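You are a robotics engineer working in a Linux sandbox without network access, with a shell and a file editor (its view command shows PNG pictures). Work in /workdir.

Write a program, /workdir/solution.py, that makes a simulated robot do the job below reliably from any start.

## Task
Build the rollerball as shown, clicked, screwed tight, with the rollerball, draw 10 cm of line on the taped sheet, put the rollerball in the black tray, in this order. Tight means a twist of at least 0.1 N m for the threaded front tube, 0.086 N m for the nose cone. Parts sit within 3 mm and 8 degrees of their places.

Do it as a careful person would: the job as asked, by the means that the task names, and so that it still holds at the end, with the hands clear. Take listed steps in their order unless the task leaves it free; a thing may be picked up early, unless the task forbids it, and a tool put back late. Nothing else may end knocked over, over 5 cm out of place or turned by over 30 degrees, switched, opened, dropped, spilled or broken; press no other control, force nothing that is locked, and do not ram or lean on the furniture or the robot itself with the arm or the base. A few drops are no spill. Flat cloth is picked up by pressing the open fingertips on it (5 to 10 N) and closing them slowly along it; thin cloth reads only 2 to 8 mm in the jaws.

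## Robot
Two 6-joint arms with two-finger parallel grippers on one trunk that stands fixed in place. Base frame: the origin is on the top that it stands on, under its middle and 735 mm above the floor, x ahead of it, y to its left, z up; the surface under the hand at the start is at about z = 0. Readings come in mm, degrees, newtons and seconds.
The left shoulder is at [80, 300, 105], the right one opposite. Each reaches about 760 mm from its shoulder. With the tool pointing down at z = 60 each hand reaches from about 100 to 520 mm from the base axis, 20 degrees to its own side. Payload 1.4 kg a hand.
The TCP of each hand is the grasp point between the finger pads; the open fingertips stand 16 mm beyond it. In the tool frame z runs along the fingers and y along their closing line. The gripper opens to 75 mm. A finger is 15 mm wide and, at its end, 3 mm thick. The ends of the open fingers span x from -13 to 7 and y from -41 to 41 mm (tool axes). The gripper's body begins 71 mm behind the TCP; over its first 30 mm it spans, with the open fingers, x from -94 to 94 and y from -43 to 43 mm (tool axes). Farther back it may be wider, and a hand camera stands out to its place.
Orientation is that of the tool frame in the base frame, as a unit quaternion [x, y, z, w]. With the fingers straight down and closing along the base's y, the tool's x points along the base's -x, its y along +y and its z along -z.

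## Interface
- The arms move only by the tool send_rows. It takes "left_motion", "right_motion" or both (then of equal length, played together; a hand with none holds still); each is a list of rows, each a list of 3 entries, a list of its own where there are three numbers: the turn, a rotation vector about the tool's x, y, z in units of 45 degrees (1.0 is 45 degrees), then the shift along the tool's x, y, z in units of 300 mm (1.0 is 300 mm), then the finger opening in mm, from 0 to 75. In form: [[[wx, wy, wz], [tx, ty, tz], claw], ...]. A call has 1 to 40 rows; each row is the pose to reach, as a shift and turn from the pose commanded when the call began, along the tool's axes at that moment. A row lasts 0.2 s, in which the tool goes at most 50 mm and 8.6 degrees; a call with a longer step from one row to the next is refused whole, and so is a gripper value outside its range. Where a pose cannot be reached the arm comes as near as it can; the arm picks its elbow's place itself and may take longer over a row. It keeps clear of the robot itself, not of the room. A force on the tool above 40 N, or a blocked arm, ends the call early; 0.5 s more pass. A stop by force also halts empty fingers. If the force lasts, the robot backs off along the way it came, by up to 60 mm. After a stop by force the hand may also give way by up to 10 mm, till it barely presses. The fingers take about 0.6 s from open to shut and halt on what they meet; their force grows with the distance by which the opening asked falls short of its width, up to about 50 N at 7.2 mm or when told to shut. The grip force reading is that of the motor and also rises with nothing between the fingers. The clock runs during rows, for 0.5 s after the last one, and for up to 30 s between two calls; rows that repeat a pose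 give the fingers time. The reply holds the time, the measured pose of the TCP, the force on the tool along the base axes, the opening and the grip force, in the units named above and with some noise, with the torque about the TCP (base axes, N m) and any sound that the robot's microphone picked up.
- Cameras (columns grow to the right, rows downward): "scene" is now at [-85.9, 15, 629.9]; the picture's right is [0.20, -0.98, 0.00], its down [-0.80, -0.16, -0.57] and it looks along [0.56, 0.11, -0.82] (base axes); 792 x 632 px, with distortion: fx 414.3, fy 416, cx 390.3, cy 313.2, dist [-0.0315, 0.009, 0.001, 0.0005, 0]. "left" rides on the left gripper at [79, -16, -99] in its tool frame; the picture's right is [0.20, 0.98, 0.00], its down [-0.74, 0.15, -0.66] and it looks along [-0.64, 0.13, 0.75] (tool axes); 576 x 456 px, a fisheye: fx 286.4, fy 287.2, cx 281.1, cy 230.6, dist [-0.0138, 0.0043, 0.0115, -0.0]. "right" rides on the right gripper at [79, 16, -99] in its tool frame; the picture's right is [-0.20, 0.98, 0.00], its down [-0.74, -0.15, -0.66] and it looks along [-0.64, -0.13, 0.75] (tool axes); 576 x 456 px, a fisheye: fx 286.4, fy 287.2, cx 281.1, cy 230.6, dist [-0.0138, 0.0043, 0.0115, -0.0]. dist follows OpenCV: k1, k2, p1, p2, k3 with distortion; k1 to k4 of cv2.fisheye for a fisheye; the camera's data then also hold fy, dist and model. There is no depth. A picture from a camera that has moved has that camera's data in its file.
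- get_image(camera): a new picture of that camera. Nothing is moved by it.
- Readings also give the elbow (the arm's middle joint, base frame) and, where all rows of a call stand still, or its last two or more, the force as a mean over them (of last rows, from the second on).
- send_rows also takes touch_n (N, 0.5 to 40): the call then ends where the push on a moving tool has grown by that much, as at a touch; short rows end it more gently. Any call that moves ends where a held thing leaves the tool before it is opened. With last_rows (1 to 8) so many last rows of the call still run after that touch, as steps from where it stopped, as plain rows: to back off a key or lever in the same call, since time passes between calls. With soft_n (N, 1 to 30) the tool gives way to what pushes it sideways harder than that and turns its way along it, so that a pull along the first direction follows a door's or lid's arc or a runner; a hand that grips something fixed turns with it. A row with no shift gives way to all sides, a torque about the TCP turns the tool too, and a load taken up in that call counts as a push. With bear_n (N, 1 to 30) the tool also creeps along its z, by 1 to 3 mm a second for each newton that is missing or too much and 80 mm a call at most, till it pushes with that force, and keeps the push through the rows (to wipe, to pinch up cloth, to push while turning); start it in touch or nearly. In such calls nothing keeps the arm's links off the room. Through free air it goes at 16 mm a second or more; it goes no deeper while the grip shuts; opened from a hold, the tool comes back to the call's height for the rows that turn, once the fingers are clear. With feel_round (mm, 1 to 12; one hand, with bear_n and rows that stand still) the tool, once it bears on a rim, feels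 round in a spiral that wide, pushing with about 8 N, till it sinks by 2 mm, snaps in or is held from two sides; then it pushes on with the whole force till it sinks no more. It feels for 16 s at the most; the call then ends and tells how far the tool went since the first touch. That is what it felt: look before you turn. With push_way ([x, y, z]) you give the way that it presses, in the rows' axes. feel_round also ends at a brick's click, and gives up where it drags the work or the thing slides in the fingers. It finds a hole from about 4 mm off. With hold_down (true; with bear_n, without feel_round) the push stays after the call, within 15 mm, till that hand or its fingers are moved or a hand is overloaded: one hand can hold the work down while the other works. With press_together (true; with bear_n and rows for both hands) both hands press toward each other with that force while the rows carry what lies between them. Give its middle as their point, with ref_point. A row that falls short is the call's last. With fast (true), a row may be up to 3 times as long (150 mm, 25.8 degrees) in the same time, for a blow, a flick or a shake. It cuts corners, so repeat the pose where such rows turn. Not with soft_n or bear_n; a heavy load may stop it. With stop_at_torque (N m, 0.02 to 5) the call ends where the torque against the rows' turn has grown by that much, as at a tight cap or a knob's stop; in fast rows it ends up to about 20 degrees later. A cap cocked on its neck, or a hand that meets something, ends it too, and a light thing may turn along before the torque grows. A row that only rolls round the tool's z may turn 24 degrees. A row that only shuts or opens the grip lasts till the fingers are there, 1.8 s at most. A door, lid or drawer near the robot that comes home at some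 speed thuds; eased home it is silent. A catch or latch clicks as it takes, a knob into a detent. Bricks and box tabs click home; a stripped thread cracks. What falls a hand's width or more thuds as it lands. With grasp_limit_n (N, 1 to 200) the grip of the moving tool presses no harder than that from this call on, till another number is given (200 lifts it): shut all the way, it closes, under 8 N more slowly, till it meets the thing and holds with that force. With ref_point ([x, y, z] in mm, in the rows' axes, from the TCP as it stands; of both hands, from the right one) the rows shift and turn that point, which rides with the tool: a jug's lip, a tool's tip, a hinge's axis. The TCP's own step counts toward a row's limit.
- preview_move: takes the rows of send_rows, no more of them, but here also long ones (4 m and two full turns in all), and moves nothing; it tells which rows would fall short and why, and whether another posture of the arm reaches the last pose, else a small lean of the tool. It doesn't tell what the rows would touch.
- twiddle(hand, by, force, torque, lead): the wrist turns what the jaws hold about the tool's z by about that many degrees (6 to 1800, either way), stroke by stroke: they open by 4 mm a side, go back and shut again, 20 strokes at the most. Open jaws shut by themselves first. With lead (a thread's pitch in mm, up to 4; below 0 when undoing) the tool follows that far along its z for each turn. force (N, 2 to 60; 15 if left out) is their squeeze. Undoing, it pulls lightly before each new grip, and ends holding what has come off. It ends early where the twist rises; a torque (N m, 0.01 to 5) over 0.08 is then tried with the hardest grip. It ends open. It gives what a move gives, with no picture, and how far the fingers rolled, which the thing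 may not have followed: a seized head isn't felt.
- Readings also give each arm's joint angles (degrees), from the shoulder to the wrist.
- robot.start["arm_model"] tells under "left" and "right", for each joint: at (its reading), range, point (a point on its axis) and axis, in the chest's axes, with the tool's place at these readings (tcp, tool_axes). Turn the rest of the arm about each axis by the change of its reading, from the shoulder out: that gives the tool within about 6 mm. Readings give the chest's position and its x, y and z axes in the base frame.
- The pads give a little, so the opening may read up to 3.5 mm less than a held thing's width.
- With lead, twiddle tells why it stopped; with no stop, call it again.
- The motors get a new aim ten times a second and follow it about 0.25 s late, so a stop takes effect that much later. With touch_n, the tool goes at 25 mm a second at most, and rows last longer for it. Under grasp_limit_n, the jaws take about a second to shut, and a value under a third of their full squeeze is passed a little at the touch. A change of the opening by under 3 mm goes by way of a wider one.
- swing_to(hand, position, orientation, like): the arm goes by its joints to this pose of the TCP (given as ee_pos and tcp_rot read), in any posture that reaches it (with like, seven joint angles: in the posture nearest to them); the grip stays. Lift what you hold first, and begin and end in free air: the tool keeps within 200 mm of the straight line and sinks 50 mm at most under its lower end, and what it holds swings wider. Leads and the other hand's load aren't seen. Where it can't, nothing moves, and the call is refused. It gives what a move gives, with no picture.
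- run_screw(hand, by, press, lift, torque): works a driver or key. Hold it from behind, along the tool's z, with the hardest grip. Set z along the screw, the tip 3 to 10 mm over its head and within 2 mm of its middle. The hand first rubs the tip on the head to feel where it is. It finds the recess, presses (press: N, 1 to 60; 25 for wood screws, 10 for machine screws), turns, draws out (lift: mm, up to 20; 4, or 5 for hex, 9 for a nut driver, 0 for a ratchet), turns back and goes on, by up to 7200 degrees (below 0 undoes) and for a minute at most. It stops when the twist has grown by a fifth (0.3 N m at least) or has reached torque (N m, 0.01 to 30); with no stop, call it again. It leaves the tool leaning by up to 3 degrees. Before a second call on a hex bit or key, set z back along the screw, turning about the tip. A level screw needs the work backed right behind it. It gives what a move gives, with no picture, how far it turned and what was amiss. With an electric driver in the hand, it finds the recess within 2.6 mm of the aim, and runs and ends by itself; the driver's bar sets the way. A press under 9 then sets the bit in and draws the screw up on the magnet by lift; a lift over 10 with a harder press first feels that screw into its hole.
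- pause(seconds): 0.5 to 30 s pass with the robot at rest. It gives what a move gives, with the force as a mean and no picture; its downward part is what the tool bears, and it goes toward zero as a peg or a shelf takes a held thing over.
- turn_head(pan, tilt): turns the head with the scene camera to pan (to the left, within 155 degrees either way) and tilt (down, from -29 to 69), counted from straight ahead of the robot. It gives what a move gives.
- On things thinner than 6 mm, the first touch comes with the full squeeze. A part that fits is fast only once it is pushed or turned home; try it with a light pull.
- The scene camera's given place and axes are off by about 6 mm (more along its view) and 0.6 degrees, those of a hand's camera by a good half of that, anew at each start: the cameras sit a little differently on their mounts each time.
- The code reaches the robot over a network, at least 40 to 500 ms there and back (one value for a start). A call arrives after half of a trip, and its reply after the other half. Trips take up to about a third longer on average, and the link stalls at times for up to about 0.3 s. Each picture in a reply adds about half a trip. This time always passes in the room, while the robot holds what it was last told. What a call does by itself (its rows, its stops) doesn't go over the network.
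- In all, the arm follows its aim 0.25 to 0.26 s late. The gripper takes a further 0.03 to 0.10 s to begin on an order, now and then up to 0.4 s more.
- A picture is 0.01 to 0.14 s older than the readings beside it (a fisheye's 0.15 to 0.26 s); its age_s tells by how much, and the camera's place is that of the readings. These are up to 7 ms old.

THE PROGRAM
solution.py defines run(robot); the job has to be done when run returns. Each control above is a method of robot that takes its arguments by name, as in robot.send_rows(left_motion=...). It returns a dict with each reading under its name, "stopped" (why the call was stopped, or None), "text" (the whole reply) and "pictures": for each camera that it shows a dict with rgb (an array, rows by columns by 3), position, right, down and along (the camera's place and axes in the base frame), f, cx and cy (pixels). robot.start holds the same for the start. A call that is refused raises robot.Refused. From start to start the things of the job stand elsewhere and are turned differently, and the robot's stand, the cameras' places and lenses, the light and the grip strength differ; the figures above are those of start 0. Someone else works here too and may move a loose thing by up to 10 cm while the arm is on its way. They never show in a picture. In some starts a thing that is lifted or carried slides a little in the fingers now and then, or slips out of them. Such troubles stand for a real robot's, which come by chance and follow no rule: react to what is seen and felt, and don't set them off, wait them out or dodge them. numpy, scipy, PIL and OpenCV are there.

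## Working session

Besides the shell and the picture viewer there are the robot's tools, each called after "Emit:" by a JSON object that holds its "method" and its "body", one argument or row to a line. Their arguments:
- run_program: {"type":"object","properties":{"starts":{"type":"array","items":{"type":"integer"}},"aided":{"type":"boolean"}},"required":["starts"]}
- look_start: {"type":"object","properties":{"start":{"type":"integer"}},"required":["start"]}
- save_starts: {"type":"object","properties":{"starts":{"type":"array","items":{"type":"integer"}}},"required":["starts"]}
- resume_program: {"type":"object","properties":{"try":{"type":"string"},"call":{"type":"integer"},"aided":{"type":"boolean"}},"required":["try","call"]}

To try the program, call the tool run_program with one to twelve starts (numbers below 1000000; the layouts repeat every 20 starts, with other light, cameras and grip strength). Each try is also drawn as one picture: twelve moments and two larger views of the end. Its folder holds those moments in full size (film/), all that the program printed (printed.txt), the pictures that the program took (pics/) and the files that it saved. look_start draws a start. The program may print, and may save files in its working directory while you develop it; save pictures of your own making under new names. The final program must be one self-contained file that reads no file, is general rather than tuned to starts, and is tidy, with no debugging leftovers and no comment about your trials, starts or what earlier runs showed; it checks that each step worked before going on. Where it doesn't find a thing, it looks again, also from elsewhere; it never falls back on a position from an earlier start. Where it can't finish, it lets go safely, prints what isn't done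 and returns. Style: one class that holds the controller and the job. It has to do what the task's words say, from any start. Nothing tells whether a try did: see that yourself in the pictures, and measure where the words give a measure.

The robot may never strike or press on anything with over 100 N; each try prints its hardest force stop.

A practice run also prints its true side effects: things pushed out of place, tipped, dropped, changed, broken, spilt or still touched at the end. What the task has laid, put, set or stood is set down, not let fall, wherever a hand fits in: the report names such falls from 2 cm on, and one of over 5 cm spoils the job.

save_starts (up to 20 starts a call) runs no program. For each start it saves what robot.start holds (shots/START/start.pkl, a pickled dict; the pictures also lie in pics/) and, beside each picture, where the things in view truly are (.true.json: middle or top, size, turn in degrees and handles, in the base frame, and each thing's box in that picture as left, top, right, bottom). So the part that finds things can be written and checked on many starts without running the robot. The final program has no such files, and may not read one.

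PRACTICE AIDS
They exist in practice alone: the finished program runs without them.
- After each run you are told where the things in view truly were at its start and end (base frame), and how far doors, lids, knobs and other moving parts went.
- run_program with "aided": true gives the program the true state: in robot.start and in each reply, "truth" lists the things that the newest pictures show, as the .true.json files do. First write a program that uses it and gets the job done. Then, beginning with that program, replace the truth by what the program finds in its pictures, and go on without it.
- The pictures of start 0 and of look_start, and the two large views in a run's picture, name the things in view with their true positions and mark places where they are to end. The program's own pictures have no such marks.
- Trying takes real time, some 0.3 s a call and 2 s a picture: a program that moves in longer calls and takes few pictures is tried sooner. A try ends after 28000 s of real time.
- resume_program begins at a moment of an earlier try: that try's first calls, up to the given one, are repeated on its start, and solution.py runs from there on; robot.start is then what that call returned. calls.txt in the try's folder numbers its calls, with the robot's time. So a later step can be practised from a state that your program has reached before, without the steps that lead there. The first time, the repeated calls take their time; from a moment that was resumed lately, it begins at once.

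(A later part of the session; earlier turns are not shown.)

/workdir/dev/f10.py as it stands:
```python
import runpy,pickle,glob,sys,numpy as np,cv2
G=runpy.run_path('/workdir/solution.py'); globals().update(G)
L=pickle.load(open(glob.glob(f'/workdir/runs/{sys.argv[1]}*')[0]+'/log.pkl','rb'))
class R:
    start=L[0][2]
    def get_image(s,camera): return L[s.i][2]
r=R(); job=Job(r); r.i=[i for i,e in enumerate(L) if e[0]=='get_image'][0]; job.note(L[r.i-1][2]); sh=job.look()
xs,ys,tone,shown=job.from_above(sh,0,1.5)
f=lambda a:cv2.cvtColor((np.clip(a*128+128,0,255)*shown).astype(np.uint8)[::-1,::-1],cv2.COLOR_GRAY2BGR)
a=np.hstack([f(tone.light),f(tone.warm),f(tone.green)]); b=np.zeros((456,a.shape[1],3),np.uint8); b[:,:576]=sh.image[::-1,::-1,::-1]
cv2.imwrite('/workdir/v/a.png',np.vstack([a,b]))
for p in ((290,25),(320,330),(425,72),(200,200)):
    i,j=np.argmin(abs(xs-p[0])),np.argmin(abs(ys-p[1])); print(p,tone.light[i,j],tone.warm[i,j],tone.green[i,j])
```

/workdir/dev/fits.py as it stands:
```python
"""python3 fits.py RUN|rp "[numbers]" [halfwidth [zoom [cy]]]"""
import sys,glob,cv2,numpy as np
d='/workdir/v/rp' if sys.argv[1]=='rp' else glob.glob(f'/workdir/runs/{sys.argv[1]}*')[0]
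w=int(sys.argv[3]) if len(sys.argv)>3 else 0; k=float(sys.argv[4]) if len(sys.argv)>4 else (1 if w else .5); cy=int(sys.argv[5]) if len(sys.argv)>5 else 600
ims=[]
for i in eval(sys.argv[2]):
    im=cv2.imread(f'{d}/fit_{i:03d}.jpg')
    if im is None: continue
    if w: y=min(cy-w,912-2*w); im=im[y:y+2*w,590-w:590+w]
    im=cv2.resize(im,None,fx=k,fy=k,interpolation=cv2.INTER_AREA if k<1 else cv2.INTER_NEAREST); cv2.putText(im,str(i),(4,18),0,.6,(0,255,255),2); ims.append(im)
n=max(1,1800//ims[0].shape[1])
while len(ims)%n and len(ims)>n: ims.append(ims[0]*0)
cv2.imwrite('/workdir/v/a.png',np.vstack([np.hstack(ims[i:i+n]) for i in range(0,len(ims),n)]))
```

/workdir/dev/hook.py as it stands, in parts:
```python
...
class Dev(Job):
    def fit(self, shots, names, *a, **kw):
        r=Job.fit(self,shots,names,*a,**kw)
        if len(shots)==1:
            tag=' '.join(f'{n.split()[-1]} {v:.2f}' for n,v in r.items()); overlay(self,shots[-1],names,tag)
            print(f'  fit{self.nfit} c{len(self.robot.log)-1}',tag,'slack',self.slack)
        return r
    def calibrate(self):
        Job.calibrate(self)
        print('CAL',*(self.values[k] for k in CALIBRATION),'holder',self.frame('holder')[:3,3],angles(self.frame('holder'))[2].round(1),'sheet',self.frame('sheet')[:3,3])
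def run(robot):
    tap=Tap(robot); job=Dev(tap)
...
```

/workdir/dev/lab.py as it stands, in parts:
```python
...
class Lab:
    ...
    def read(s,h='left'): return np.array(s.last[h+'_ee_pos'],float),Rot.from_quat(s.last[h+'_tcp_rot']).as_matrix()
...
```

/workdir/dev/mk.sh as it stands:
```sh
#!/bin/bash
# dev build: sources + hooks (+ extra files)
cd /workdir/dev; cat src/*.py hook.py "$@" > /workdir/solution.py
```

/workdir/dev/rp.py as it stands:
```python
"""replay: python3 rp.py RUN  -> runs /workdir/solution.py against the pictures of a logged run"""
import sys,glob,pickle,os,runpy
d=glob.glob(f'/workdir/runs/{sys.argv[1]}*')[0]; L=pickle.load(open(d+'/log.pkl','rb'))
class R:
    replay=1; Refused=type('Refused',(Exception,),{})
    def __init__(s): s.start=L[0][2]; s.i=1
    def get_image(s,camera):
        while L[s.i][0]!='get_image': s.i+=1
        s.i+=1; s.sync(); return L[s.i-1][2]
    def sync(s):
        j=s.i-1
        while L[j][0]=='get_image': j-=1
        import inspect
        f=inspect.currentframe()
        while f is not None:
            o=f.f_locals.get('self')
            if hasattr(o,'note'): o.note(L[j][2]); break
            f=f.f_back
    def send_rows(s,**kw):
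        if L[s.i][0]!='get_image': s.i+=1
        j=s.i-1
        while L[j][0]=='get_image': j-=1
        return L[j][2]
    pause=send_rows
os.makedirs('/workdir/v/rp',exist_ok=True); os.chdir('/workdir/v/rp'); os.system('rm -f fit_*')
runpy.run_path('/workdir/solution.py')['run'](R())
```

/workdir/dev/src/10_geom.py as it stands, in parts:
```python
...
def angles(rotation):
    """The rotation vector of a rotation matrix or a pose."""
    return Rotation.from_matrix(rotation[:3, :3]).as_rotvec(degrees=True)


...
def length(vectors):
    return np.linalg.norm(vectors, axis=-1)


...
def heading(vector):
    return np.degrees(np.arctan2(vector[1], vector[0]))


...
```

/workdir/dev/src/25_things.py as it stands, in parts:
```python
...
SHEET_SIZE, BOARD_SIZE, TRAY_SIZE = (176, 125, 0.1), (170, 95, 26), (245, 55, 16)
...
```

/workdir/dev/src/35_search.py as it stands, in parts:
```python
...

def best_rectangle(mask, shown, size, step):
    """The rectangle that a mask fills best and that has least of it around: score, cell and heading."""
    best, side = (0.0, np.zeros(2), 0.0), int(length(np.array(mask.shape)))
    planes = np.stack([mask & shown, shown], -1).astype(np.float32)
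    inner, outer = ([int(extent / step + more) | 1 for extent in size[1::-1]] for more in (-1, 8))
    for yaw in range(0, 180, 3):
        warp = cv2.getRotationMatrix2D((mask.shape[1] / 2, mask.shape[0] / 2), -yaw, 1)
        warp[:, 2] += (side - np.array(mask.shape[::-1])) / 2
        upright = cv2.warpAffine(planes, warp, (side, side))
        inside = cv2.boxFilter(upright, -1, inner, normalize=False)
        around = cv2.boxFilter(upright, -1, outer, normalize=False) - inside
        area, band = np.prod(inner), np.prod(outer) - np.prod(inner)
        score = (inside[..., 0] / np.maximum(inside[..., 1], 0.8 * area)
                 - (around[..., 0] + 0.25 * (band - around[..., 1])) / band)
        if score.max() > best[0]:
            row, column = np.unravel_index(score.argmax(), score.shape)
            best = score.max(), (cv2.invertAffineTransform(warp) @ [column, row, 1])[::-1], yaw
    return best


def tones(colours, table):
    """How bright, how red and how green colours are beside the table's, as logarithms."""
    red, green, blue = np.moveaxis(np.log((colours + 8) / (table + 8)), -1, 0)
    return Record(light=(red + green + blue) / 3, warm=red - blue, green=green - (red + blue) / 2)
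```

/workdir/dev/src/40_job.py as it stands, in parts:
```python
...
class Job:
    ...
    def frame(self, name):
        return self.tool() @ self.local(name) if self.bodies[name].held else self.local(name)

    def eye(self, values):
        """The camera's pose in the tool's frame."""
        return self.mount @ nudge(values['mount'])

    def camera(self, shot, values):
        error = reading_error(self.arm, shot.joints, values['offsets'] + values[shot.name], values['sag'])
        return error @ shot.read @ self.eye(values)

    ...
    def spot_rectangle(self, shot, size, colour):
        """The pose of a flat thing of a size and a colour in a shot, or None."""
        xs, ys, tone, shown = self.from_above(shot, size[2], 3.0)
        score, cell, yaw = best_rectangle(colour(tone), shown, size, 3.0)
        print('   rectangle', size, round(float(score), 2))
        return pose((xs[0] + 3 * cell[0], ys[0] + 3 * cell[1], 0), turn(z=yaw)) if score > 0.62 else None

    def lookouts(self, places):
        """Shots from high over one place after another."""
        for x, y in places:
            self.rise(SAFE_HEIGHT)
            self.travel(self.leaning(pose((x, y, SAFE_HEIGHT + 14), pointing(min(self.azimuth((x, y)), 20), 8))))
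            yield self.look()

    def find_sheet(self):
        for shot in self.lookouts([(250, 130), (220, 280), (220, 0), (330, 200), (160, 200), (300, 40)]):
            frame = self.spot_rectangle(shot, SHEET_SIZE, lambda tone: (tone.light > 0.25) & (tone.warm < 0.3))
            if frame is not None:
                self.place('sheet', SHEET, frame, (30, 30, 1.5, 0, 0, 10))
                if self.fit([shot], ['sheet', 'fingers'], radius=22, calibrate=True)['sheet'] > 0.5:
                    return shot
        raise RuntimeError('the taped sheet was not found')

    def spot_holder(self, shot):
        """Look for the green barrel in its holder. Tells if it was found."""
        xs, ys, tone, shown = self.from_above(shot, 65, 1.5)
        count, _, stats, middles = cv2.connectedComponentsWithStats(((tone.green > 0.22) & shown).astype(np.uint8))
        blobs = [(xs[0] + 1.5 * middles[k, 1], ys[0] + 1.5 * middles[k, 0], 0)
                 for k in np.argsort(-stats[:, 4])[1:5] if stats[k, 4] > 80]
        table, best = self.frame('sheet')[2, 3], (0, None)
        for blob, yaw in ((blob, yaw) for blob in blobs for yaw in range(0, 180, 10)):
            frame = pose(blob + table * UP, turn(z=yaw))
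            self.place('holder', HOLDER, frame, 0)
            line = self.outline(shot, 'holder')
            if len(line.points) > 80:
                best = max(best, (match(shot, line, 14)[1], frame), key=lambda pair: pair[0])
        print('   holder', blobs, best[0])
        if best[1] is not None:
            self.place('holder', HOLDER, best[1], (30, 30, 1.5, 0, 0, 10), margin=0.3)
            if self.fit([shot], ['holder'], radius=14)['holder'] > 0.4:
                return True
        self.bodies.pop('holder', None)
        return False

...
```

Emit:
{"method": "run_program", "body": {
  "starts": [17],
  "aided": true
}}

```text
start 17: the program ran to its end; ended at 74 s after 37 calls; force stops 0; side effects: none; picture: runs/021_start17/film.png
truly, at the start (base frame, mm): brass balance weight middle [296.0, 263.0, 36.0], turned -88.0 degrees; red band middle [292.0, 395.0, 29.0], turned -88.0 degrees; black grip sleeve middle [347.0, 309.0, 39.0], turned -88.0 degrees; white ring middle [294.0, 351.0, 29.0], turned -88.0 degrees; ink refill middle [344.0, 397.0, 68.0], turned -88.0 degrees; threaded front tube middle [346.0, 353.0, 52.0], turned -88.0 degrees; nose cone middle [295.0, 307.0, 39.0], turned -88.0 degrees; rollerball middle [270.0, 160.0, 54.0], turned -90.0 degrees; taped sheet middle [290.0, 25.0, 0.0], its own corners [[202.0, 87.0, 0.0], [202.0, -37.0, 0.0], [378.0, -37.0, 0.0], [378.0, 87.0, 0.0]], 100% lying open; tray top [425.0, 72.0, 4.0], turned -83.0 degrees; square water flask middle [420.0, -330.0, 31.0], turned -90.0 degrees; flask cap middle [420.0, -260.0, 8.0], turned -90.0 degrees; pen parts board middle [320.0, 330.0, 18.0], turned -88.0 degrees; mixing dish middle [420.0, -410.0, 9.0], turned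 -90.0 degrees; paint caddy middle [275.0, -340.0, 14.0], turned -90.0 degrees; medium blue brush middle [323.0, -152.0, 18.0], turned -90.0 degrees
truly, at the end (base frame, mm): brass balance weight middle [296.0, 263.0, 36.0], turned -88.0 degrees; black grip sleeve middle [347.0, 309.0, 39.0], turned -88.0 degrees; white ring middle [294.0, 351.0, 29.0], turned -88.0 degrees; ink refill middle [344.0, 397.0, 68.0], turned -88.0 degrees; threaded front tube middle [346.0, 353.0, 52.0], turned -88.0 degrees; nose cone middle [295.0, 307.0, 39.0], turned -88.0 degrees; rollerball middle [270.0, 160.0, 54.0], turned -90.0 degrees; taped sheet middle [290.0, 25.0, 0.0], its own corners [[202.0, 87.0, 0.0], [202.0, -37.0, 0.0], [378.0, -37.0, 0.0], [378.0, 87.0, 0.0]], 100% lying open; tray top [425.0, 72.0, 4.0], turned -83.0 degrees; square water flask middle [420.0, -330.0, 31.0], turned -90.0 degrees; flask cap middle [420.0, -260.0, 8.0], turned -90.0 degrees; mixing dish middle [420.0, -410.0, 9.0], turned -90.0 degrees; paint caddy middle [275.0, -340.0, 14.0], turned -90.0 degrees; medium blue brush middle [323.0, -152.0, 18.0], turned -90.0 degrees; black tray middle [425.0, 72.0, 8.0], turned -83.0 degrees; thin red brush middle [323.0, -116.0, 17.0], turned -90.0 degrees
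   rectangle (176, 125, 0.1) 0.61
   rectangle (176, 125, 0.1) 0.53
   rectangle (176, 125, 0.1) 0.64
  fit1 c7 sheet 1.00 fingers 0.97 slack [ 0.   -0.   -0.   -0.    0.02 -0.  ]
   holder [(np.float64(271.39534883720927), np.float64(162.90458234228277), 0)] 0.6247557997703552
  fit2 c7 holder 0.88 slack [ 0.  0.  0. -0. -0. -0.]
  fit3 c9 sheet 1.00 holder 0.93 fingers 0.89 slack [ 0.   -0.01 -0.01 -0.01  0.01 -0.  ]
  fit4 c11 sheet 1.00 holder 0.66 fingers 0.93 slack [ 0.   -0.   -0.01 -0.02  0.01 -0.  ]
  fit5 c13 sheet 1.00 holder 0.89 fingers 0.98 slack [ 0.   -0.01 -0.    0.   -0.   -0.  ]
  fit6 c16 sheet 1.00 holder 0.89 fingers 0.88 slack [ 0.   -0.01 -0.01 -0.02 -0.   -0.  ]
  fit7 c18 sheet 1.00 holder 0.86 fingers 0.93 slack [ 0.01 -0.   -0.   -0.    0.02 -0.01]
  fit8 c20 sheet 1.00 holder 0.87 fingers 0.82 slack [ 0.   -0.01 -0.01 -0.01  0.   -0.  ]
  fit9 c23 sheet 1.00 holder 0.86 fingers 1.00 slack [ 0.   -0.01 -0.01 -0.01  0.01 -0.  ]
  fit10 c25 sheet 0.98 holder 0.84 fingers 0.94 slack [ 0.   -0.01 -0.   -0.02  0.   -0.  ]
  fit11 c27 sheet 1.00 holder 0.88 fingers 0.97 slack [ 0.   -0.01 -0.   -0.02  0.02 -0.01]
CAL [ 0.    0.3  -0.66 -0.41  0.36 -1.48] [0.01 0.2  0.27] [ 2.24  0.77  0.42  0.17 -0.08 -0.14] holder [273.74 162.04   0.45] 0.8 sheet [295.76  27.77   0.02]
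calls 38 pics 17 t 73.7 cpu 17
```

```bash
cd /workdir/dev; python3 f10.py 021; cp ../v/a.png ../v/b.png; python3 fits.py 021 "range(3,12)"
```

```text
(290, 25) 0.53232 0.11958635 0.013401806
(320, 330) -0.5358117 0.509972 -0.027793825
(425, 72) -0.79477197 0.018321455 0.0010287166
(200, 200) 0.04424003 -0.008747384 -0.0029784255
```

View /workdir/v/b.png

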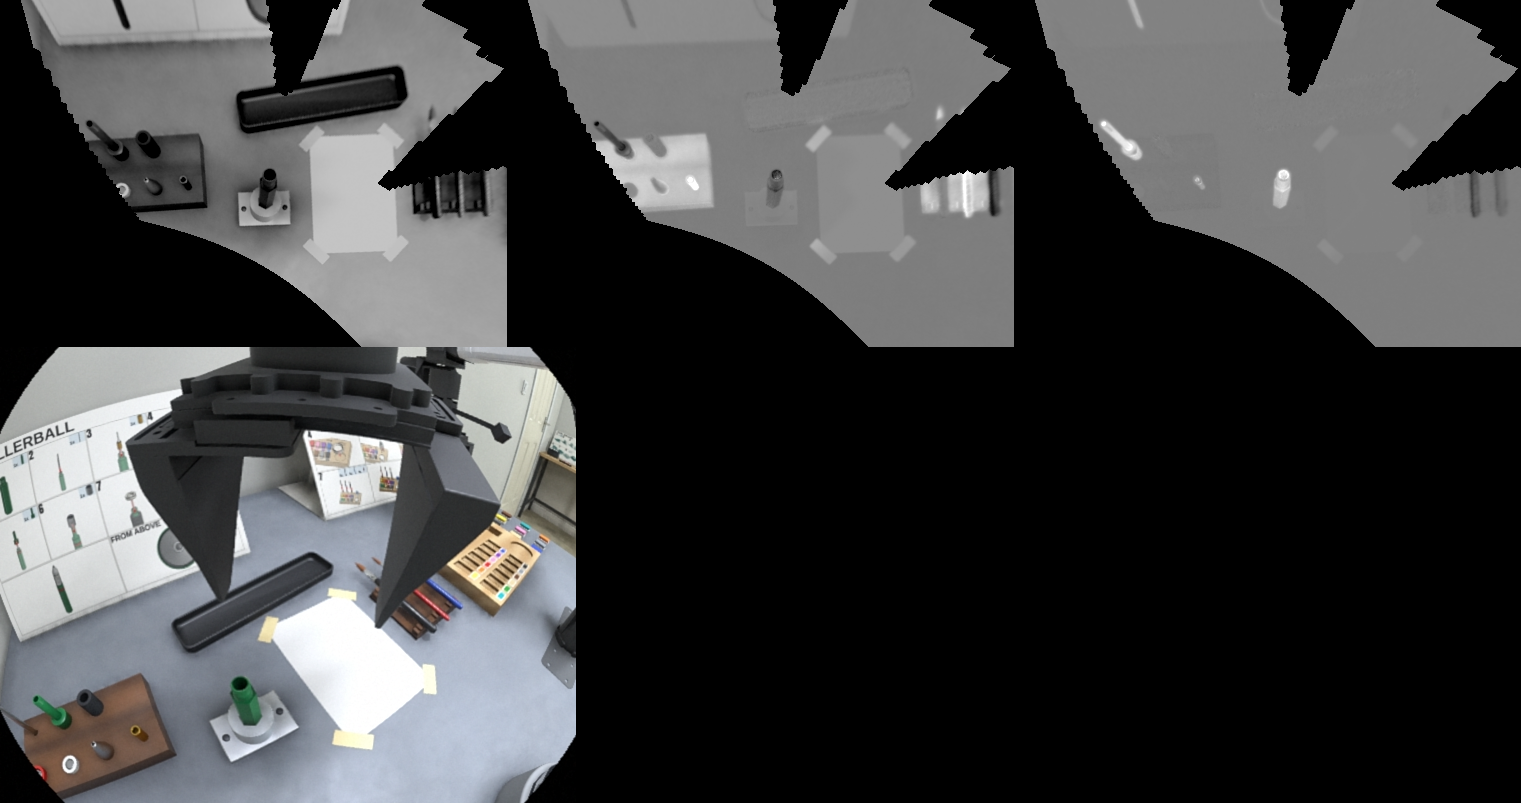

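View /workdir/v/a.png

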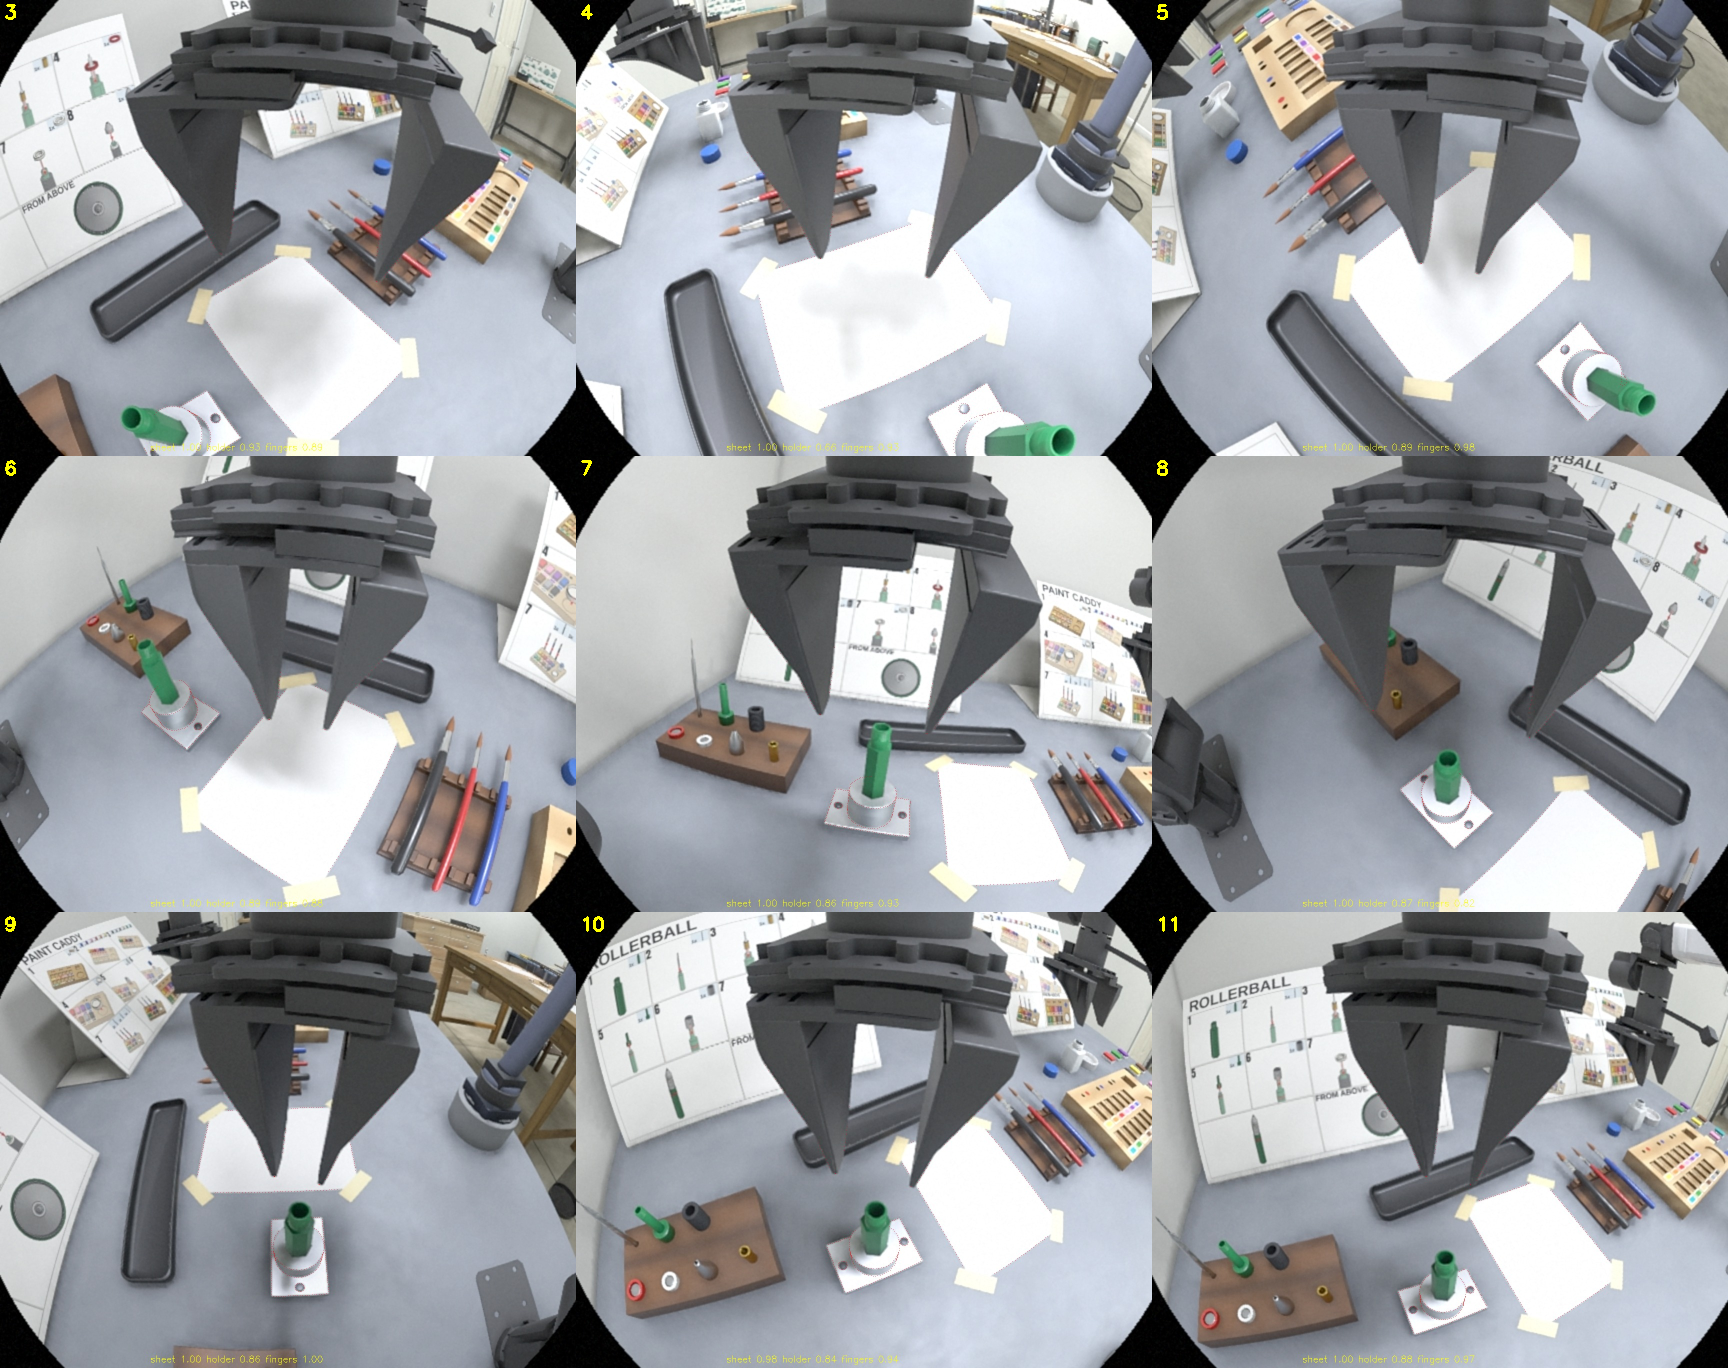

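```bash
cd /workdir/dev; python3 - <<'EOF'
s=open('src/35_search.py').read()
a=s.index('def best_rectangle'); b=s.index('def tones')
s=s[:a]+'''def best_rectangle(feature, shown, size, step):
    """The rectangle in which a feature stands out most on all sides: by how much, its cell and its heading."""
    best, side = (0.0, np.zeros(2), 0.0), int(length(np.array(shown.shape)))
    planes = np.stack([feature * shown, shown], -1).astype(np.float32)
    rows, columns = (int(extent / step / 2) for extent in size[:2])
    for yaw in range(0, 180, 3):
        warp = cv2.getRotationMatrix2D((shown.shape[1] / 2, shown.shape[0] / 2), -yaw, 1)
        warp[:, 2] += (side - np.array(shown.shape[::-1])) / 2
        upright = cv2.warpAffine(planes, warp, (side, side))
        contrasts = []
        for axis, half, strip in ((0, rows, (2 * columns - 1, 5)), (1, columns, (5, 2 * rows - 1))):
            total, cover = np.moveaxis(cv2.blur(upright, strip), -1, 0)
            mean = np.where(cover > 0.3, total / np.maximum(cover, 0.3), np.nan)
            contrasts += [np.roll(mean, way * (half - 3), axis) - np.roll(mean, way * (half + 3), axis)
                          for way in (-1, 1)]
        contrasts = np.nan_to_num(contrasts, nan=0.05)
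        score = (contrasts.mean(0) + contrasts.min(0)) / 2
        if score.max() > best[0]:
            row, column = np.unravel_index(score.argmax(), score.shape)
            best = score.max(), (cv2.invertAffineTransform(warp) @ [column, row, 1])[::-1], yaw
    return best


'''+s[b:]
open('src/35_search.py','w').write(s)
s=open('src/40_job.py').read()
s=s.replace("lambda tone: (tone.light > 0.25) & (tone.warm < 0.3)","lambda tone: np.clip(tone.light, -0.1, 0.6)").replace("if score > 0.62 else None","if score > 0.12 else None")
open('src/40_job.py','w').write(s)
s=open('hook.py').read()
s=s.replace("        Job.calibrate(self)\n","        Job.calibrate(self)\n        print('slack rms',np.sqrt(np.mean([v**2 for k,v in self.values.items() if not isinstance(k,str)],0)))\n")
s=s.replace("print(f'  fit{self.nfit}","if not kw.get('calibrate') or min(r.values())<0.6: print(f'  fit{self.nfit}")
open('hook.py','w').write(s)
EOF
cat > y1.py <<'EOF'
def MAIN(job):
    job.calibrate()
    B=job.frame('holder')[:2,3]
    job.opening=20.0
    for s in job.lookouts([B+d for d in ((0,130),(60,60),(-60,130),(60,170),(60,-60))]):
        for n,size,f in (('board',BOARD_SIZE,lambda t:np.clip(t.warm,0,.5)),('tray',TRAY_SIZE,lambda t:np.clip(-t.light,0,.8))):
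            F=job.spot_rectangle(s,size,f); T=job.robot.truth
            t=T.get('pen parts board') if n=='board' else T.get('tray') or T.get('black tray')
            if F is not None and t: print('     ',n,F[:2,3]-B-(np.array(t.get('centre',t.get('top'))[:2])-T['rollerball']['centre'][:2]),round((angles(F)[2]-t['yaw']+90)%180-90))
EOF
./mk.sh y1.py; sed -i "s/print('   rectangle', size, round(float(score), 2))/print('   rect', size[0], round(float(score), 2), end='')/; s/print('   holder', blobs, best\[0\])/print('   holder', len(blobs), round(best[0], 2))/" src/40_job.py; ./mk.sh y1.py
```

```text
(no output)
```

Emit:
{"method": "run_program", "body": {
  "starts": [0,13,19,6],
  "aided": true
}}

```text
start 0: the program ran to its end; ended at 70 s after 33 calls; force stops 0; side effects: none; picture: runs/022_start0/film.png
truly, at the start (base frame, mm): brass balance weight middle [238.0, 306.0, 36.0], turned -120.0 degrees; red band middle [304.0, 419.0, 29.0], turned -120.0 degrees; black grip sleeve middle [305.0, 317.0, 39.0], turned -120.0 degrees; white ring middle [282.0, 381.0, 29.0], turned -120.0 degrees; ink refill middle [349.0, 393.0, 68.0], turned -120.0 degrees; threaded front tube middle [327.0, 355.0, 52.0], turned -120.0 degrees; nose cone middle [260.0, 344.0, 39.0], turned -120.0 degrees; rollerball middle [270.0, 160.0, 54.0], turned -90.0 degrees; taped sheet middle [290.0, 25.0, 0.0], its own corners [[202.0, 87.0, 0.0], [202.0, -37.0, 0.0], [378.0, -37.0, 0.0], [378.0, 87.0, 0.0]], 100% lying open; tray top [421.0, 91.0, 4.0], turned -92.0 degrees; square water flask middle [420.0, -330.0, 31.0], turned -90.0 degrees; flask cap middle [420.0, -260.0, 8.0], turned -90.0 degrees; pen parts board middle [293.0, 349.0, 18.0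], turned -120.0 degrees; mixing dish middle [420.0, -410.0, 9.0], turned -90.0 degrees; paint caddy middle [275.0, -340.0, 14.0], turned -90.0 degrees; leaflet middle [585.0, 228.0, 133.0], turned -91.0 degrees
truly, at the end (base frame, mm): brass balance weight middle [238.0, 306.0, 36.0], turned -120.0 degrees; red band middle [304.0, 419.0, 29.0], turned -120.0 degrees; black grip sleeve middle [305.0, 317.0, 39.0], turned -120.0 degrees; white ring middle [282.0, 381.0, 29.0], turned -120.0 degrees; ink refill middle [349.0, 393.0, 68.0], turned -120.0 degrees; threaded front tube middle [327.0, 355.0, 52.0], turned -120.0 degrees; nose cone middle [260.0, 344.0, 39.0], turned -120.0 degrees; rollerball middle [270.0, 160.0, 54.0], turned -90.0 degrees; taped sheet middle [290.0, 25.0, 0.0], its own corners [[202.0, 87.0, 0.0], [202.0, -37.0, 0.0], [378.0, -37.0, 0.0], [378.0, 87.0, 0.0]], 100% lying open; tray top [421.0, 91.0, 4.0], turned -92.0 degrees; square water flask middle [420.0, -330.0, 31.0], turned -90.0 degrees; flask cap middle [420.0, -260.0, 8.0], turned -90.0 degrees; mixing dish middle [420.0, -410.0, 9.0], turned -90.0 degrees; paint caddy middle [275.0, -340.0, 14.0], turned -90.0 degrees; medium blue brush middle [323.0, -152.0, 18.0], turned -90.0 degrees; black tray middle [421.0, 91.0, 8.0], turned -92.0 degrees
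   rect 176 0.31   holder 3 0.55
  fit2 c3 holder 0.83 slack [-0.   -0.   -0.    0.03 -0.16  0.02]
slack rms [0.09 0.25 0.08 0.22 0.09 0.08]
CAL [-0.   -0.53 -0.24  1.58 -1.48  1.83] [0.38 0.24 0.07] [ 1.98 -2.96 -4.64  0.04 -0.14  0.46] holder [263.06 154.8    0.35] -0.8 sheet [281.23  19.75   0.18]
   rect 170 0.32      board [-0.67  1.34] 0
   rect 245 0.54      tray [-11.18   5.97] -1
   rect 170 0.33      board [ 0.75 -2.91] -3
   rect 245 0.54      tray [-8.83  4.15] -1
   rect 170 0.34      board [0.43 0.62] 0
   rect 245 0.45      tray [-11.5    3.36] -1
   rect 170 0.25      board [-0.77  1.36] 0
   rect 245 0.59      tray [-12.12  12.2 ] -1
   rect 170 0.14      board [  10.3  -610.31] 36
   rect 245 0.49      tray [-7.58 -1.04] -1
calls 34 pics 15 t 69.7 cpu 20

start 13: the program ran to its end; ended at 70 s after 33 calls; force stops 0; side effects: none; picture: runs/022_start13/film.png
truly, at the start (base frame, mm): brass balance weight middle [343.0, 254.0, 36.0], turned -78.0 degrees; red band middle [315.0, 383.0, 29.0], turned -78.0 degrees; black grip sleeve middle [385.0, 308.0, 39.0], turned -78.0 degrees; white ring middle [324.0, 340.0, 29.0], turned -78.0 degrees; ink refill middle [366.0, 394.0, 68.0], turned -78.0 degrees; threaded front tube middle [375.0, 351.0, 52.0], turned -78.0 degrees; nose cone middle [270.0, 227.0, 7.0], turned -47.0 degrees; rollerball middle [220.0, 110.0, 54.0], turned -90.0 degrees; taped sheet middle [240.0, -25.0, 0.0], its own corners [[152.0, 37.0, 0.0], [152.0, -87.0, 0.0], [328.0, -87.0, 0.0], [328.0, 37.0, 0.0]], 100% lying open; tray top [372.0, 58.0, 4.0], turned -91.0 degrees; flask cap middle [370.0, -310.0, 8.0], turned -90.0 degrees; pen parts board middle [355.0, 324.0, 18.0], turned -78.0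 degrees; square water flask middle [370.0, -380.0, 31.0], turned -90.0 degrees; leaflet middle [557.0, 186.0, 133.0], turned -85.0 degrees; medium blue brush middle [273.0, -202.0, 18.0], turned -90.0 degrees; mixing dish middle [370.0, -460.0, 9.0], turned -90.0 degrees
truly, at the end (base frame, mm): brass balance weight middle [343.0, 254.0, 36.0], turned -78.0 degrees; black grip sleeve middle [385.0, 308.0, 39.0], turned -78.0 degrees; white ring middle [324.0, 340.0, 29.0], turned -78.0 degrees; ink refill middle [366.0, 394.0, 68.0], turned -78.0 degrees; threaded front tube middle [375.0, 351.0, 52.0], turned -78.0 degrees; nose cone middle [270.0, 227.0, 7.0], turned -47.0 degrees; rollerball middle [220.0, 110.0, 54.0], turned -90.0 degrees; taped sheet middle [240.0, -25.0, 0.0], its own corners [[152.0, 37.0, 0.0], [152.0, -87.0, 0.0], [328.0, -87.0, 0.0], [328.0, 37.0, 0.0]], 100% lying open; tray top [372.0, 58.0, 4.0], turned -91.0 degrees; flask cap middle [370.0, -310.0, 8.0], turned -90.0 degrees; square water flask middle [370.0, -380.0, 31.0], turned -90.0 degrees; medium blue brush middle [273.0, -202.0, 18.0], turned -90.0 degrees; mixing dish middle [370.0, -460.0, 9.0], turned -90.0 degrees; black tray middle [372.0, 58.0, 8.0], turned -91.0 degrees; leaflet middle [594.0, -395.0, 133.0], turned -90.0 degrees; thin red brush middle [273.0, -166.0, 17.0], turned -90.0 degrees
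   rect 176 0.29   holder 3 0.54
  fit2 c3 holder 0.75 slack [ 0.    0.   -0.   -0.07 -0.11  0.02]
slack rms [0.36 0.29 0.18 0.3  0.44 0.22]
CAL [-0.   -0.09 -0.42 -1.29 -1.4  -2.34] [0.08 0.05 0.16] [-0.44 -0.96  1.98 -0.34  0.1  -0.34] holder [226.33 113.75   1.07] 2.2 sheet [251.34 -19.93   0.67]
   rect 170 0.29      board [-13.45   0.11] 3
   rect 245 0.56      tray [-3.92 10.38] 4
   rect 170 0.3      board [-10.06   1.98] 0
   rect 245 0.52      tray [-1.83  6.97] 1
   rect 170 0.26      board [-22.81   4.31] -6
   rect 245 0.51      tray [-12.12  18.3 ] 4
   rect 170 0.33      board [-6.82  0.26] 0
   rect 245 0.59      tray [-0.14 11.88] 4
   rect 170 0.15      board [-39.08 -50.08] -87
   rect 245 0.45      tray [-7.83  3.03] 1
calls 34 pics 15 t 69.8 cpu 21

start 19: the program ran to its end; ended at 78 s after 36 calls; force stops 0; side effects: none; picture: runs/022_start19/film.png
truly, at the start (base frame, mm): brass balance weight middle [177.0, 444.0, 36.0], turned -124.0 degrees; red band middle [251.0, 554.0, 29.0], turned -124.0 degrees; black grip sleeve middle [244.0, 452.0, 39.0], turned -124.0 degrees; white ring middle [226.0, 517.0, 29.0], turned -124.0 degrees; ink refill middle [294.0, 524.0, 68.0], turned -124.0 degrees; threaded front tube middle [269.0, 488.0, 52.0], turned -124.0 degrees; nose cone middle [201.0, 481.0, 39.0], turned -124.0 degrees; rollerball middle [270.0, 360.0, 54.0], turned -90.0 degrees; taped sheet middle [290.0, 225.0, 0.0], its own corners [[202.0, 287.0, 0.0], [202.0, 163.0, 0.0], [378.0, 163.0, 0.0], [378.0, 287.0, 0.0]], 100% lying open; tray top [458.0, 268.0, 4.0], turned -88.0 degrees; mixing dish middle [420.0, -210.0, 9.0], turned -90.0 degrees; pen parts board middle [235.0, 484.0, 18.0],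 turned -124.0 degrees; square water flask middle [420.0, -130.0, 31.0], turned -90.0 degrees; paint caddy middle [275.0, -140.0, 14.0], turned -90.0 degrees; flask cap middle [420.0, -60.0, 8.0], turned -90.0 degrees; leaflet middle [644.0, -145.0, 133.0], turned -90.0 degrees
truly, at the end (base frame, mm): brass balance weight middle [177.0, 444.0, 36.0], turned -124.0 degrees; red band middle [251.0, 554.0, 29.0], turned -124.0 degrees; black grip sleeve middle [244.0, 452.0, 39.0], turned -124.0 degrees; white ring middle [226.0, 517.0, 29.0], turned -124.0 degrees; ink refill middle [294.0, 524.0, 68.0], turned -124.0 degrees; threaded front tube middle [269.0, 488.0, 52.0], turned -124.0 degrees; nose cone middle [201.0, 481.0, 39.0], turned -124.0 degrees; rollerball middle [270.0, 360.0, 54.0], turned -90.0 degrees; taped sheet middle [290.0, 225.0, 0.0], its own corners [[202.0, 287.0, 0.0], [202.0, 163.0, 0.0], [378.0, 163.0, 0.0], [378.0, 287.0, 0.0]], 100% lying open; tray top [458.0, 268.0, 4.0], turned -88.0 degrees; mixing dish middle [420.0, -210.0, 9.0], turned -90.0 degrees; square water flask middle [420.0, -130.0, 31.0], turned -90.0 degrees; paint caddy middle [275.0, -140.0, 14.0], turned -90.0 degrees; black tray middle [458.0, 268.0, 8.0], turned -88.0 degrees; thick black brush middle [323.0, 120.0, 19.0], turned -90.0 degrees; flask cap middle [420.0, -60.0, 8.0], turned -90.0 degrees
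   rect 176 0.23   holder 0 0
   holder 2 0.59
  fit2 c5 holder 0.88 slack [ 0.    0.01  0.    0.04 -0.25  0.03]
slack rms [0.1  0.08 0.11 0.16 0.12 0.07]
CAL [-0.    0.25 -0.35 -0.26 -1.38 -0.35] [-0.25  0.18  0.05] [ 5.09 -3.67 -0.55 -0.08  0.31  0.3 ] holder [272.92 358.04  -0.86] 2.0 sheet [297.49 224.21  -0.09]
   rect 170 0.16      board [1.51 0.94] 1
   rect 245 0.39      tray [ 3.02 15.9 ] 7
   rect 170 0.18      board [-2.67 -1.63] 1
   rect 245 0.53      tray [1.97 7.6 ] 1
   rect 170 0.31      board [1.51 1.5 ] 1
   rect 245 0.45      tray [-3.41 15.49] 4
   rect 170 0.12   rect 245 0.25      tray [ 6.01 15.24] 4
   rect 170 0.19      board [  31.32 -381.87] -53
   rect 245 0.49      tray [-5.27  3.12] 1
calls 37 pics 16 t 77.1 cpu 20

start 6: the program ran to its end; ended at 65 s after 33 calls; force stops 0; side effects: none; picture: runs/022_start6/film.png
truly, at the start (base frame, mm): brass balance weight middle [256.0, 262.0, 36.0], turned -119.0 degrees; red band middle [321.0, 377.0, 29.0], turned -119.0 degrees; black grip sleeve middle [323.0, 275.0, 39.0], turned -119.0 degrees; white ring middle [299.0, 339.0, 29.0], turned -119.0 degrees; ink refill middle [366.0, 351.0, 68.0], turned -119.0 degrees; threaded front tube middle [344.0, 313.0, 52.0], turned -119.0 degrees; nose cone middle [277.0, 300.0, 39.0], turned -119.0 degrees; rollerball middle [270.0, 110.0, 54.0], turned -90.0 degrees; taped sheet middle [290.0, -25.0, 0.0], its own corners [[202.0, 37.0, 0.0], [202.0, -87.0, 0.0], [378.0, -87.0, 0.0], [378.0, 37.0, 0.0]], 100% lying open; tray top [470.0, -32.0, 4.0], turned -92.0 degrees; flask cap middle [420.0, -310.0, 8.0], turned -90.0 degrees; square water flask middle [420.0, -380.0, 31.0], turned -90.0 degrees; pen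 parts board middle [311.0, 307.0, 18.0], turned -119.0 degrees; medium blue brush middle [323.0, -202.0, 18.0], turned -90.0 degrees; paint caddy middle [275.0, -390.0, 14.0], turned -90.0 degrees; thin red brush middle [323.0, -166.0, 17.0], turned -90.0 degrees
truly, at the end (base frame, mm): brass balance weight middle [256.0, 262.0, 36.0], turned -119.0 degrees; black grip sleeve middle [323.0, 275.0, 39.0], turned -119.0 degrees; white ring middle [299.0, 339.0, 29.0], turned -119.0 degrees; threaded front tube middle [344.0, 313.0, 52.0], turned -119.0 degrees; nose cone middle [277.0, 300.0, 39.0], turned -119.0 degrees; rollerball middle [270.0, 110.0, 54.0], turned -90.0 degrees; taped sheet middle [290.0, -25.0, 0.0], its own corners [[202.0, 37.0, 0.0], [202.0, -87.0, 0.0], [378.0, -87.0, 0.0], [378.0, 37.0, 0.0]], 100% lying open; tray top [470.0, -32.0, 4.0], turned -92.0 degrees; flask cap middle [420.0, -310.0, 8.0], turned -90.0 degrees; square water flask middle [420.0, -380.0, 31.0], turned -90.0 degrees; medium blue brush middle [323.0, -202.0, 18.0], turned -90.0 degrees; paint caddy middle [275.0, -390.0, 14.0], turned -90.0 degrees; thin red brush middle [323.0, -166.0, 17.0], turned -90.0 degrees; mixing dish middle [420.0, -460.0, 9.0], turned -90.0 degrees; brush rest middle [303.0, -165.0, 9.0], turned -90.0 degrees; thick black brush middle [323.0, -130.0, 19.0], turned -90.0 degrees
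   rect 176 0.15   holder 3 0.62
  fit2 c3 holder 0.84 slack [-0.   -0.07 -0.07 -0.08 -0.13  0.02]
slack rms [0.1  0.13 0.1  0.07 0.12 0.08]
CAL [-0.    0.23 -0.92 -0.55  0.34 -0.85] [0.11 0.27 0.21] [ 0.73 -1.41 -4.06 -0.03  0.41  0.24] holder [275.52 109.95  -0.1 ] -0.4 sheet [294.69 -24.88  -0.17]
   rect 170 0.31      board [-2.14  0.7 ] -1
   rect 245 0.26      tray [-14.58  24.62] -7
   rect 170 0.32      board [-0.43 -2.15] -1
   rect 245 0.55      tray [-9.02  7.86] 2
   rect 170 0.34      board [-1.45  1.78] -1
   rect 245 0.24      tray [-106.81  -85.46] 89
   rect 170 0.21      board [-3.35  3.43] -1
   rect 245 0.26      tray [-17.75  19.95] -1
   rect 170 0.15      board [ -11.22 -614.65] 32
   rect 245 0.49      tray [-7.91  0.65] -4
calls 34 pics 15 t 65.3 cpu 21
```

```bash
cd /workdir/dev; cat > y2.py <<'EOF'
class Dev(Dev):
    def fit(self,shots,names,*a,**kw):
        if len(shots)>1: self.cal=shots
        return Job.fit(self,shots,names,*a,**kw)
def MAIN(job):
    job.calibrate(); prev=job.cal[0].joints
    for s in job.cal:
        print(s.joints.round(),np.sign(s.joints-prev).astype(int),job.values[s.name]); prev=s.joints
    pickle.dump([(s.joints,s.read,job.camera(s,job.values)) for s in job.cal]+[job.arm,job.eye(job.values)],open(f'/workdir/v/cal_{sys.argv[1]}.pkl','wb'))
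EOF
./mk.sh y2.py; for r in 021_start17 022_start0 022_start13 022_start19 022_start6; do (python3 rp.py $r > ../v/$r.txt 2>&1 &) ; sleep 9; done; sleep 25; for r in 021_start17 022_start0 022_start13; do tail -14 ../v/$r.txt; done
```

```text
   rect 176 0.26   holder 3 0.61
slack rms [0.2  0.21 0.22 0.37 0.16 0.19]
CAL [ 0.    0.3  -0.34 -0.72  0.61 -0.49] [-0.02  0.2   0.28] [ 2.3   0.72  0.32  0.13 -0.1  -0.13] holder [272.35 162.81  -0.5 ] 1.5 sheet [296.15  28.8   -0.86]
[42.  0. 87. 85. 90.  1.] [0 0 0 0 0 0] [-0.09 -0.07  0.02  0.04  0.01 -0.11]
[  7. -22. 105.  85.  90.  -0.] [-1 -1  1  1 -1 -1] [ 0.01  0.2  -0.6  -1.01  0.14  0.42]
[62. 18. 66. 86. 90.  0.] [ 1  1 -1  1 -1  1] [ 0.19  0.05  0.14  0.14 -0.16  0.01]
[49. 19. 75. 81. 89.  0.] [-1  1  1 -1 -1 -1] [-0.04 -0.1   0.19  0.21  0.07 -0.08]
[ 53.  20.  84.  76.  89. -70.] [ 1  1  1 -1  1 -1] [ 0.39 -0.04  0.2   0.36 -0.21  0.29]
[ 66.  26.  83.  79. 113. -70.] [ 1  1 -1  1  1 -1] [-0.35  0.36  0.02 -0.15  0.03 -0.08]
[46. 22. 77. 82. 90. 69.] [-1 -1 -1  1 -1  1] [-0.25 -0.01  0.1  -0.1   0.3  -0.23]
[ 53. -28. 120.  70. 111.  48.] [ 1 -1  1 -1  1 -1] [ 0.19  0.19 -0.04  0.19  0.15 -0.15]
[24.  0. 96. 84. 90. 63.] [-1  1 -1  1 -1  1] [-0.03 -0.45 -0.02  0.35 -0.14 -0.07]
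[ 42.   0.  97.  83.  90. -60.] [ 1  1  1 -1 -1 -1] [-0.01 -0.12 -0.02 -0.04 -0.2  -0.01]
calls 23 pics 10 t 50.3 cpu 14
   rect 176 0.31   holder 3 0.55
slack rms [0.09 0.25 0.08 0.22 0.09 0.08]
CAL [-0.   -0.53 -0.24  1.58 -1.48  1.83] [0.38 0.24 0.07] [ 1.98 -2.96 -4.64  0.04 -0.14  0.46] holder [263.06 154.8    0.35] -0.8 sheet [281.23  19.75   0.18]
[42.  1. 86. 85. 90.  0.] [0 0 0 0 0 0] [ 0.01 -0.06  0.07  0.07  0.05  0.05]
[52. 20. 73. 80. 91. -0.] [ 1  1 -1 -1  1 -1] [ 0.   -0.21  0.03  0.21  0.15  0.08]
[ 55.  20.  83.  74.  92. -73.] [ 1  1  1 -1  1 -1] [-0.    0.67 -0.07 -0.63 -0.08  0.03]
[ 69.  25.  84.  76. 115. -73.] [1 1 1 1 1 1] [ 0.02 -0.02  0.03 -0.02 -0.02  0.02]
[48. 20. 78. 79. 91. 65.] [-1 -1 -1  1 -1  1] [-0.16 -0.29 -0.01  0.15  0.14 -0.11]
[ 56. -29. 118.  69. 114.  46.] [ 1 -1  1 -1  1 -1] [-0.03  0.17  0.14  0.05  0.   -0.17]
[27. -1. 97. 82. 92. 59.] [-1  1 -1  1 -1  1] [ 0.04 -0.11 -0.19  0.09  0.02 -0.  ]
[ 45.  -1.  97.  82.  92. -62.] [ 1  1  1  1  1 -1] [-0.13 -0.03  0.    0.05 -0.06  0.09]
[36.  5. 91. 82. 92. -2.] [-1  1 -1  1 -1  1] [ 0.04 -0.06 -0.05 -0.02 -0.1   0.01]
[35. -4. 90. 80. 92. -2.] [-1 -1 -1 -1  0  0] [ 0.19 -0.07  0.04  0.08 -0.13  0.02]
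calls 24 pics 10 t 51.9 cpu 14
   rect 176 0.29   holder 3 0.54
slack rms [0.36 0.29 0.18 0.3  0.44 0.22]
CAL [-0.   -0.09 -0.42 -1.29 -1.4  -2.34] [0.08 0.05 0.16] [-0.44 -0.96  1.98 -0.34  0.1  -0.34] holder [226.33 113.75   1.07] 2.2 sheet [251.34 -19.93   0.67]
[42.  1. 86. 85. 90. -0.] [0 0 0 0 0 0] [-0.22 -0.32 -0.01 -0.01  0.34 -0.02]
[58. 25. 68. 84. 91.  0.] [ 1  1 -1 -1  1  1] [ 0.49 -0.14  0.31  0.45 -0.64  0.17]
[ 63.  23.  80.  79.  91. -71.] [ 1 -1  1 -1  1 -1] [ 0.53 -0.14  0.09  0.4  -0.6   0.33]
[ 76.  29.  78.  82. 115. -71.] [ 1  1 -1  1  1 -1] [-0.56  0.48 -0.05 -0.39 -0.04 -0.07]
[56. 25. 72. 85. 92. 70.] [-1 -1 -1  1 -1  1] [ 0.45  0.09  0.28  0.45 -0.59  0.18]
[ 71. -29. 118.  72. 114.  47.] [ 1 -1  1 -1  1 -1] [-0.17  0.55 -0.08 -0.21  0.55 -0.25]
[38. -2. 98. 84. 91. 63.] [-1  1 -1  1 -1  1] [-0.41 -0.3  -0.29 -0.2   0.53 -0.26]
[ 57.   0.  96.  85.  91. -59.] [ 1  1 -1  1  1 -1] [-0.05  0.08 -0.24 -0.25  0.22 -0.33]
[50.  5. 92. 86. 92. -2.] [-1  1 -1  1  1  1] [-0.03 -0.09 -0.02 -0.18 -0.02  0.21]
[48. -4. 90. 84. 92.  3.] [-1 -1 -1 -1 -1  1] [-0.02 -0.21  0.01 -0.09  0.24  0.01]
calls 24 pics 10 t 51.9 cpu 15
```

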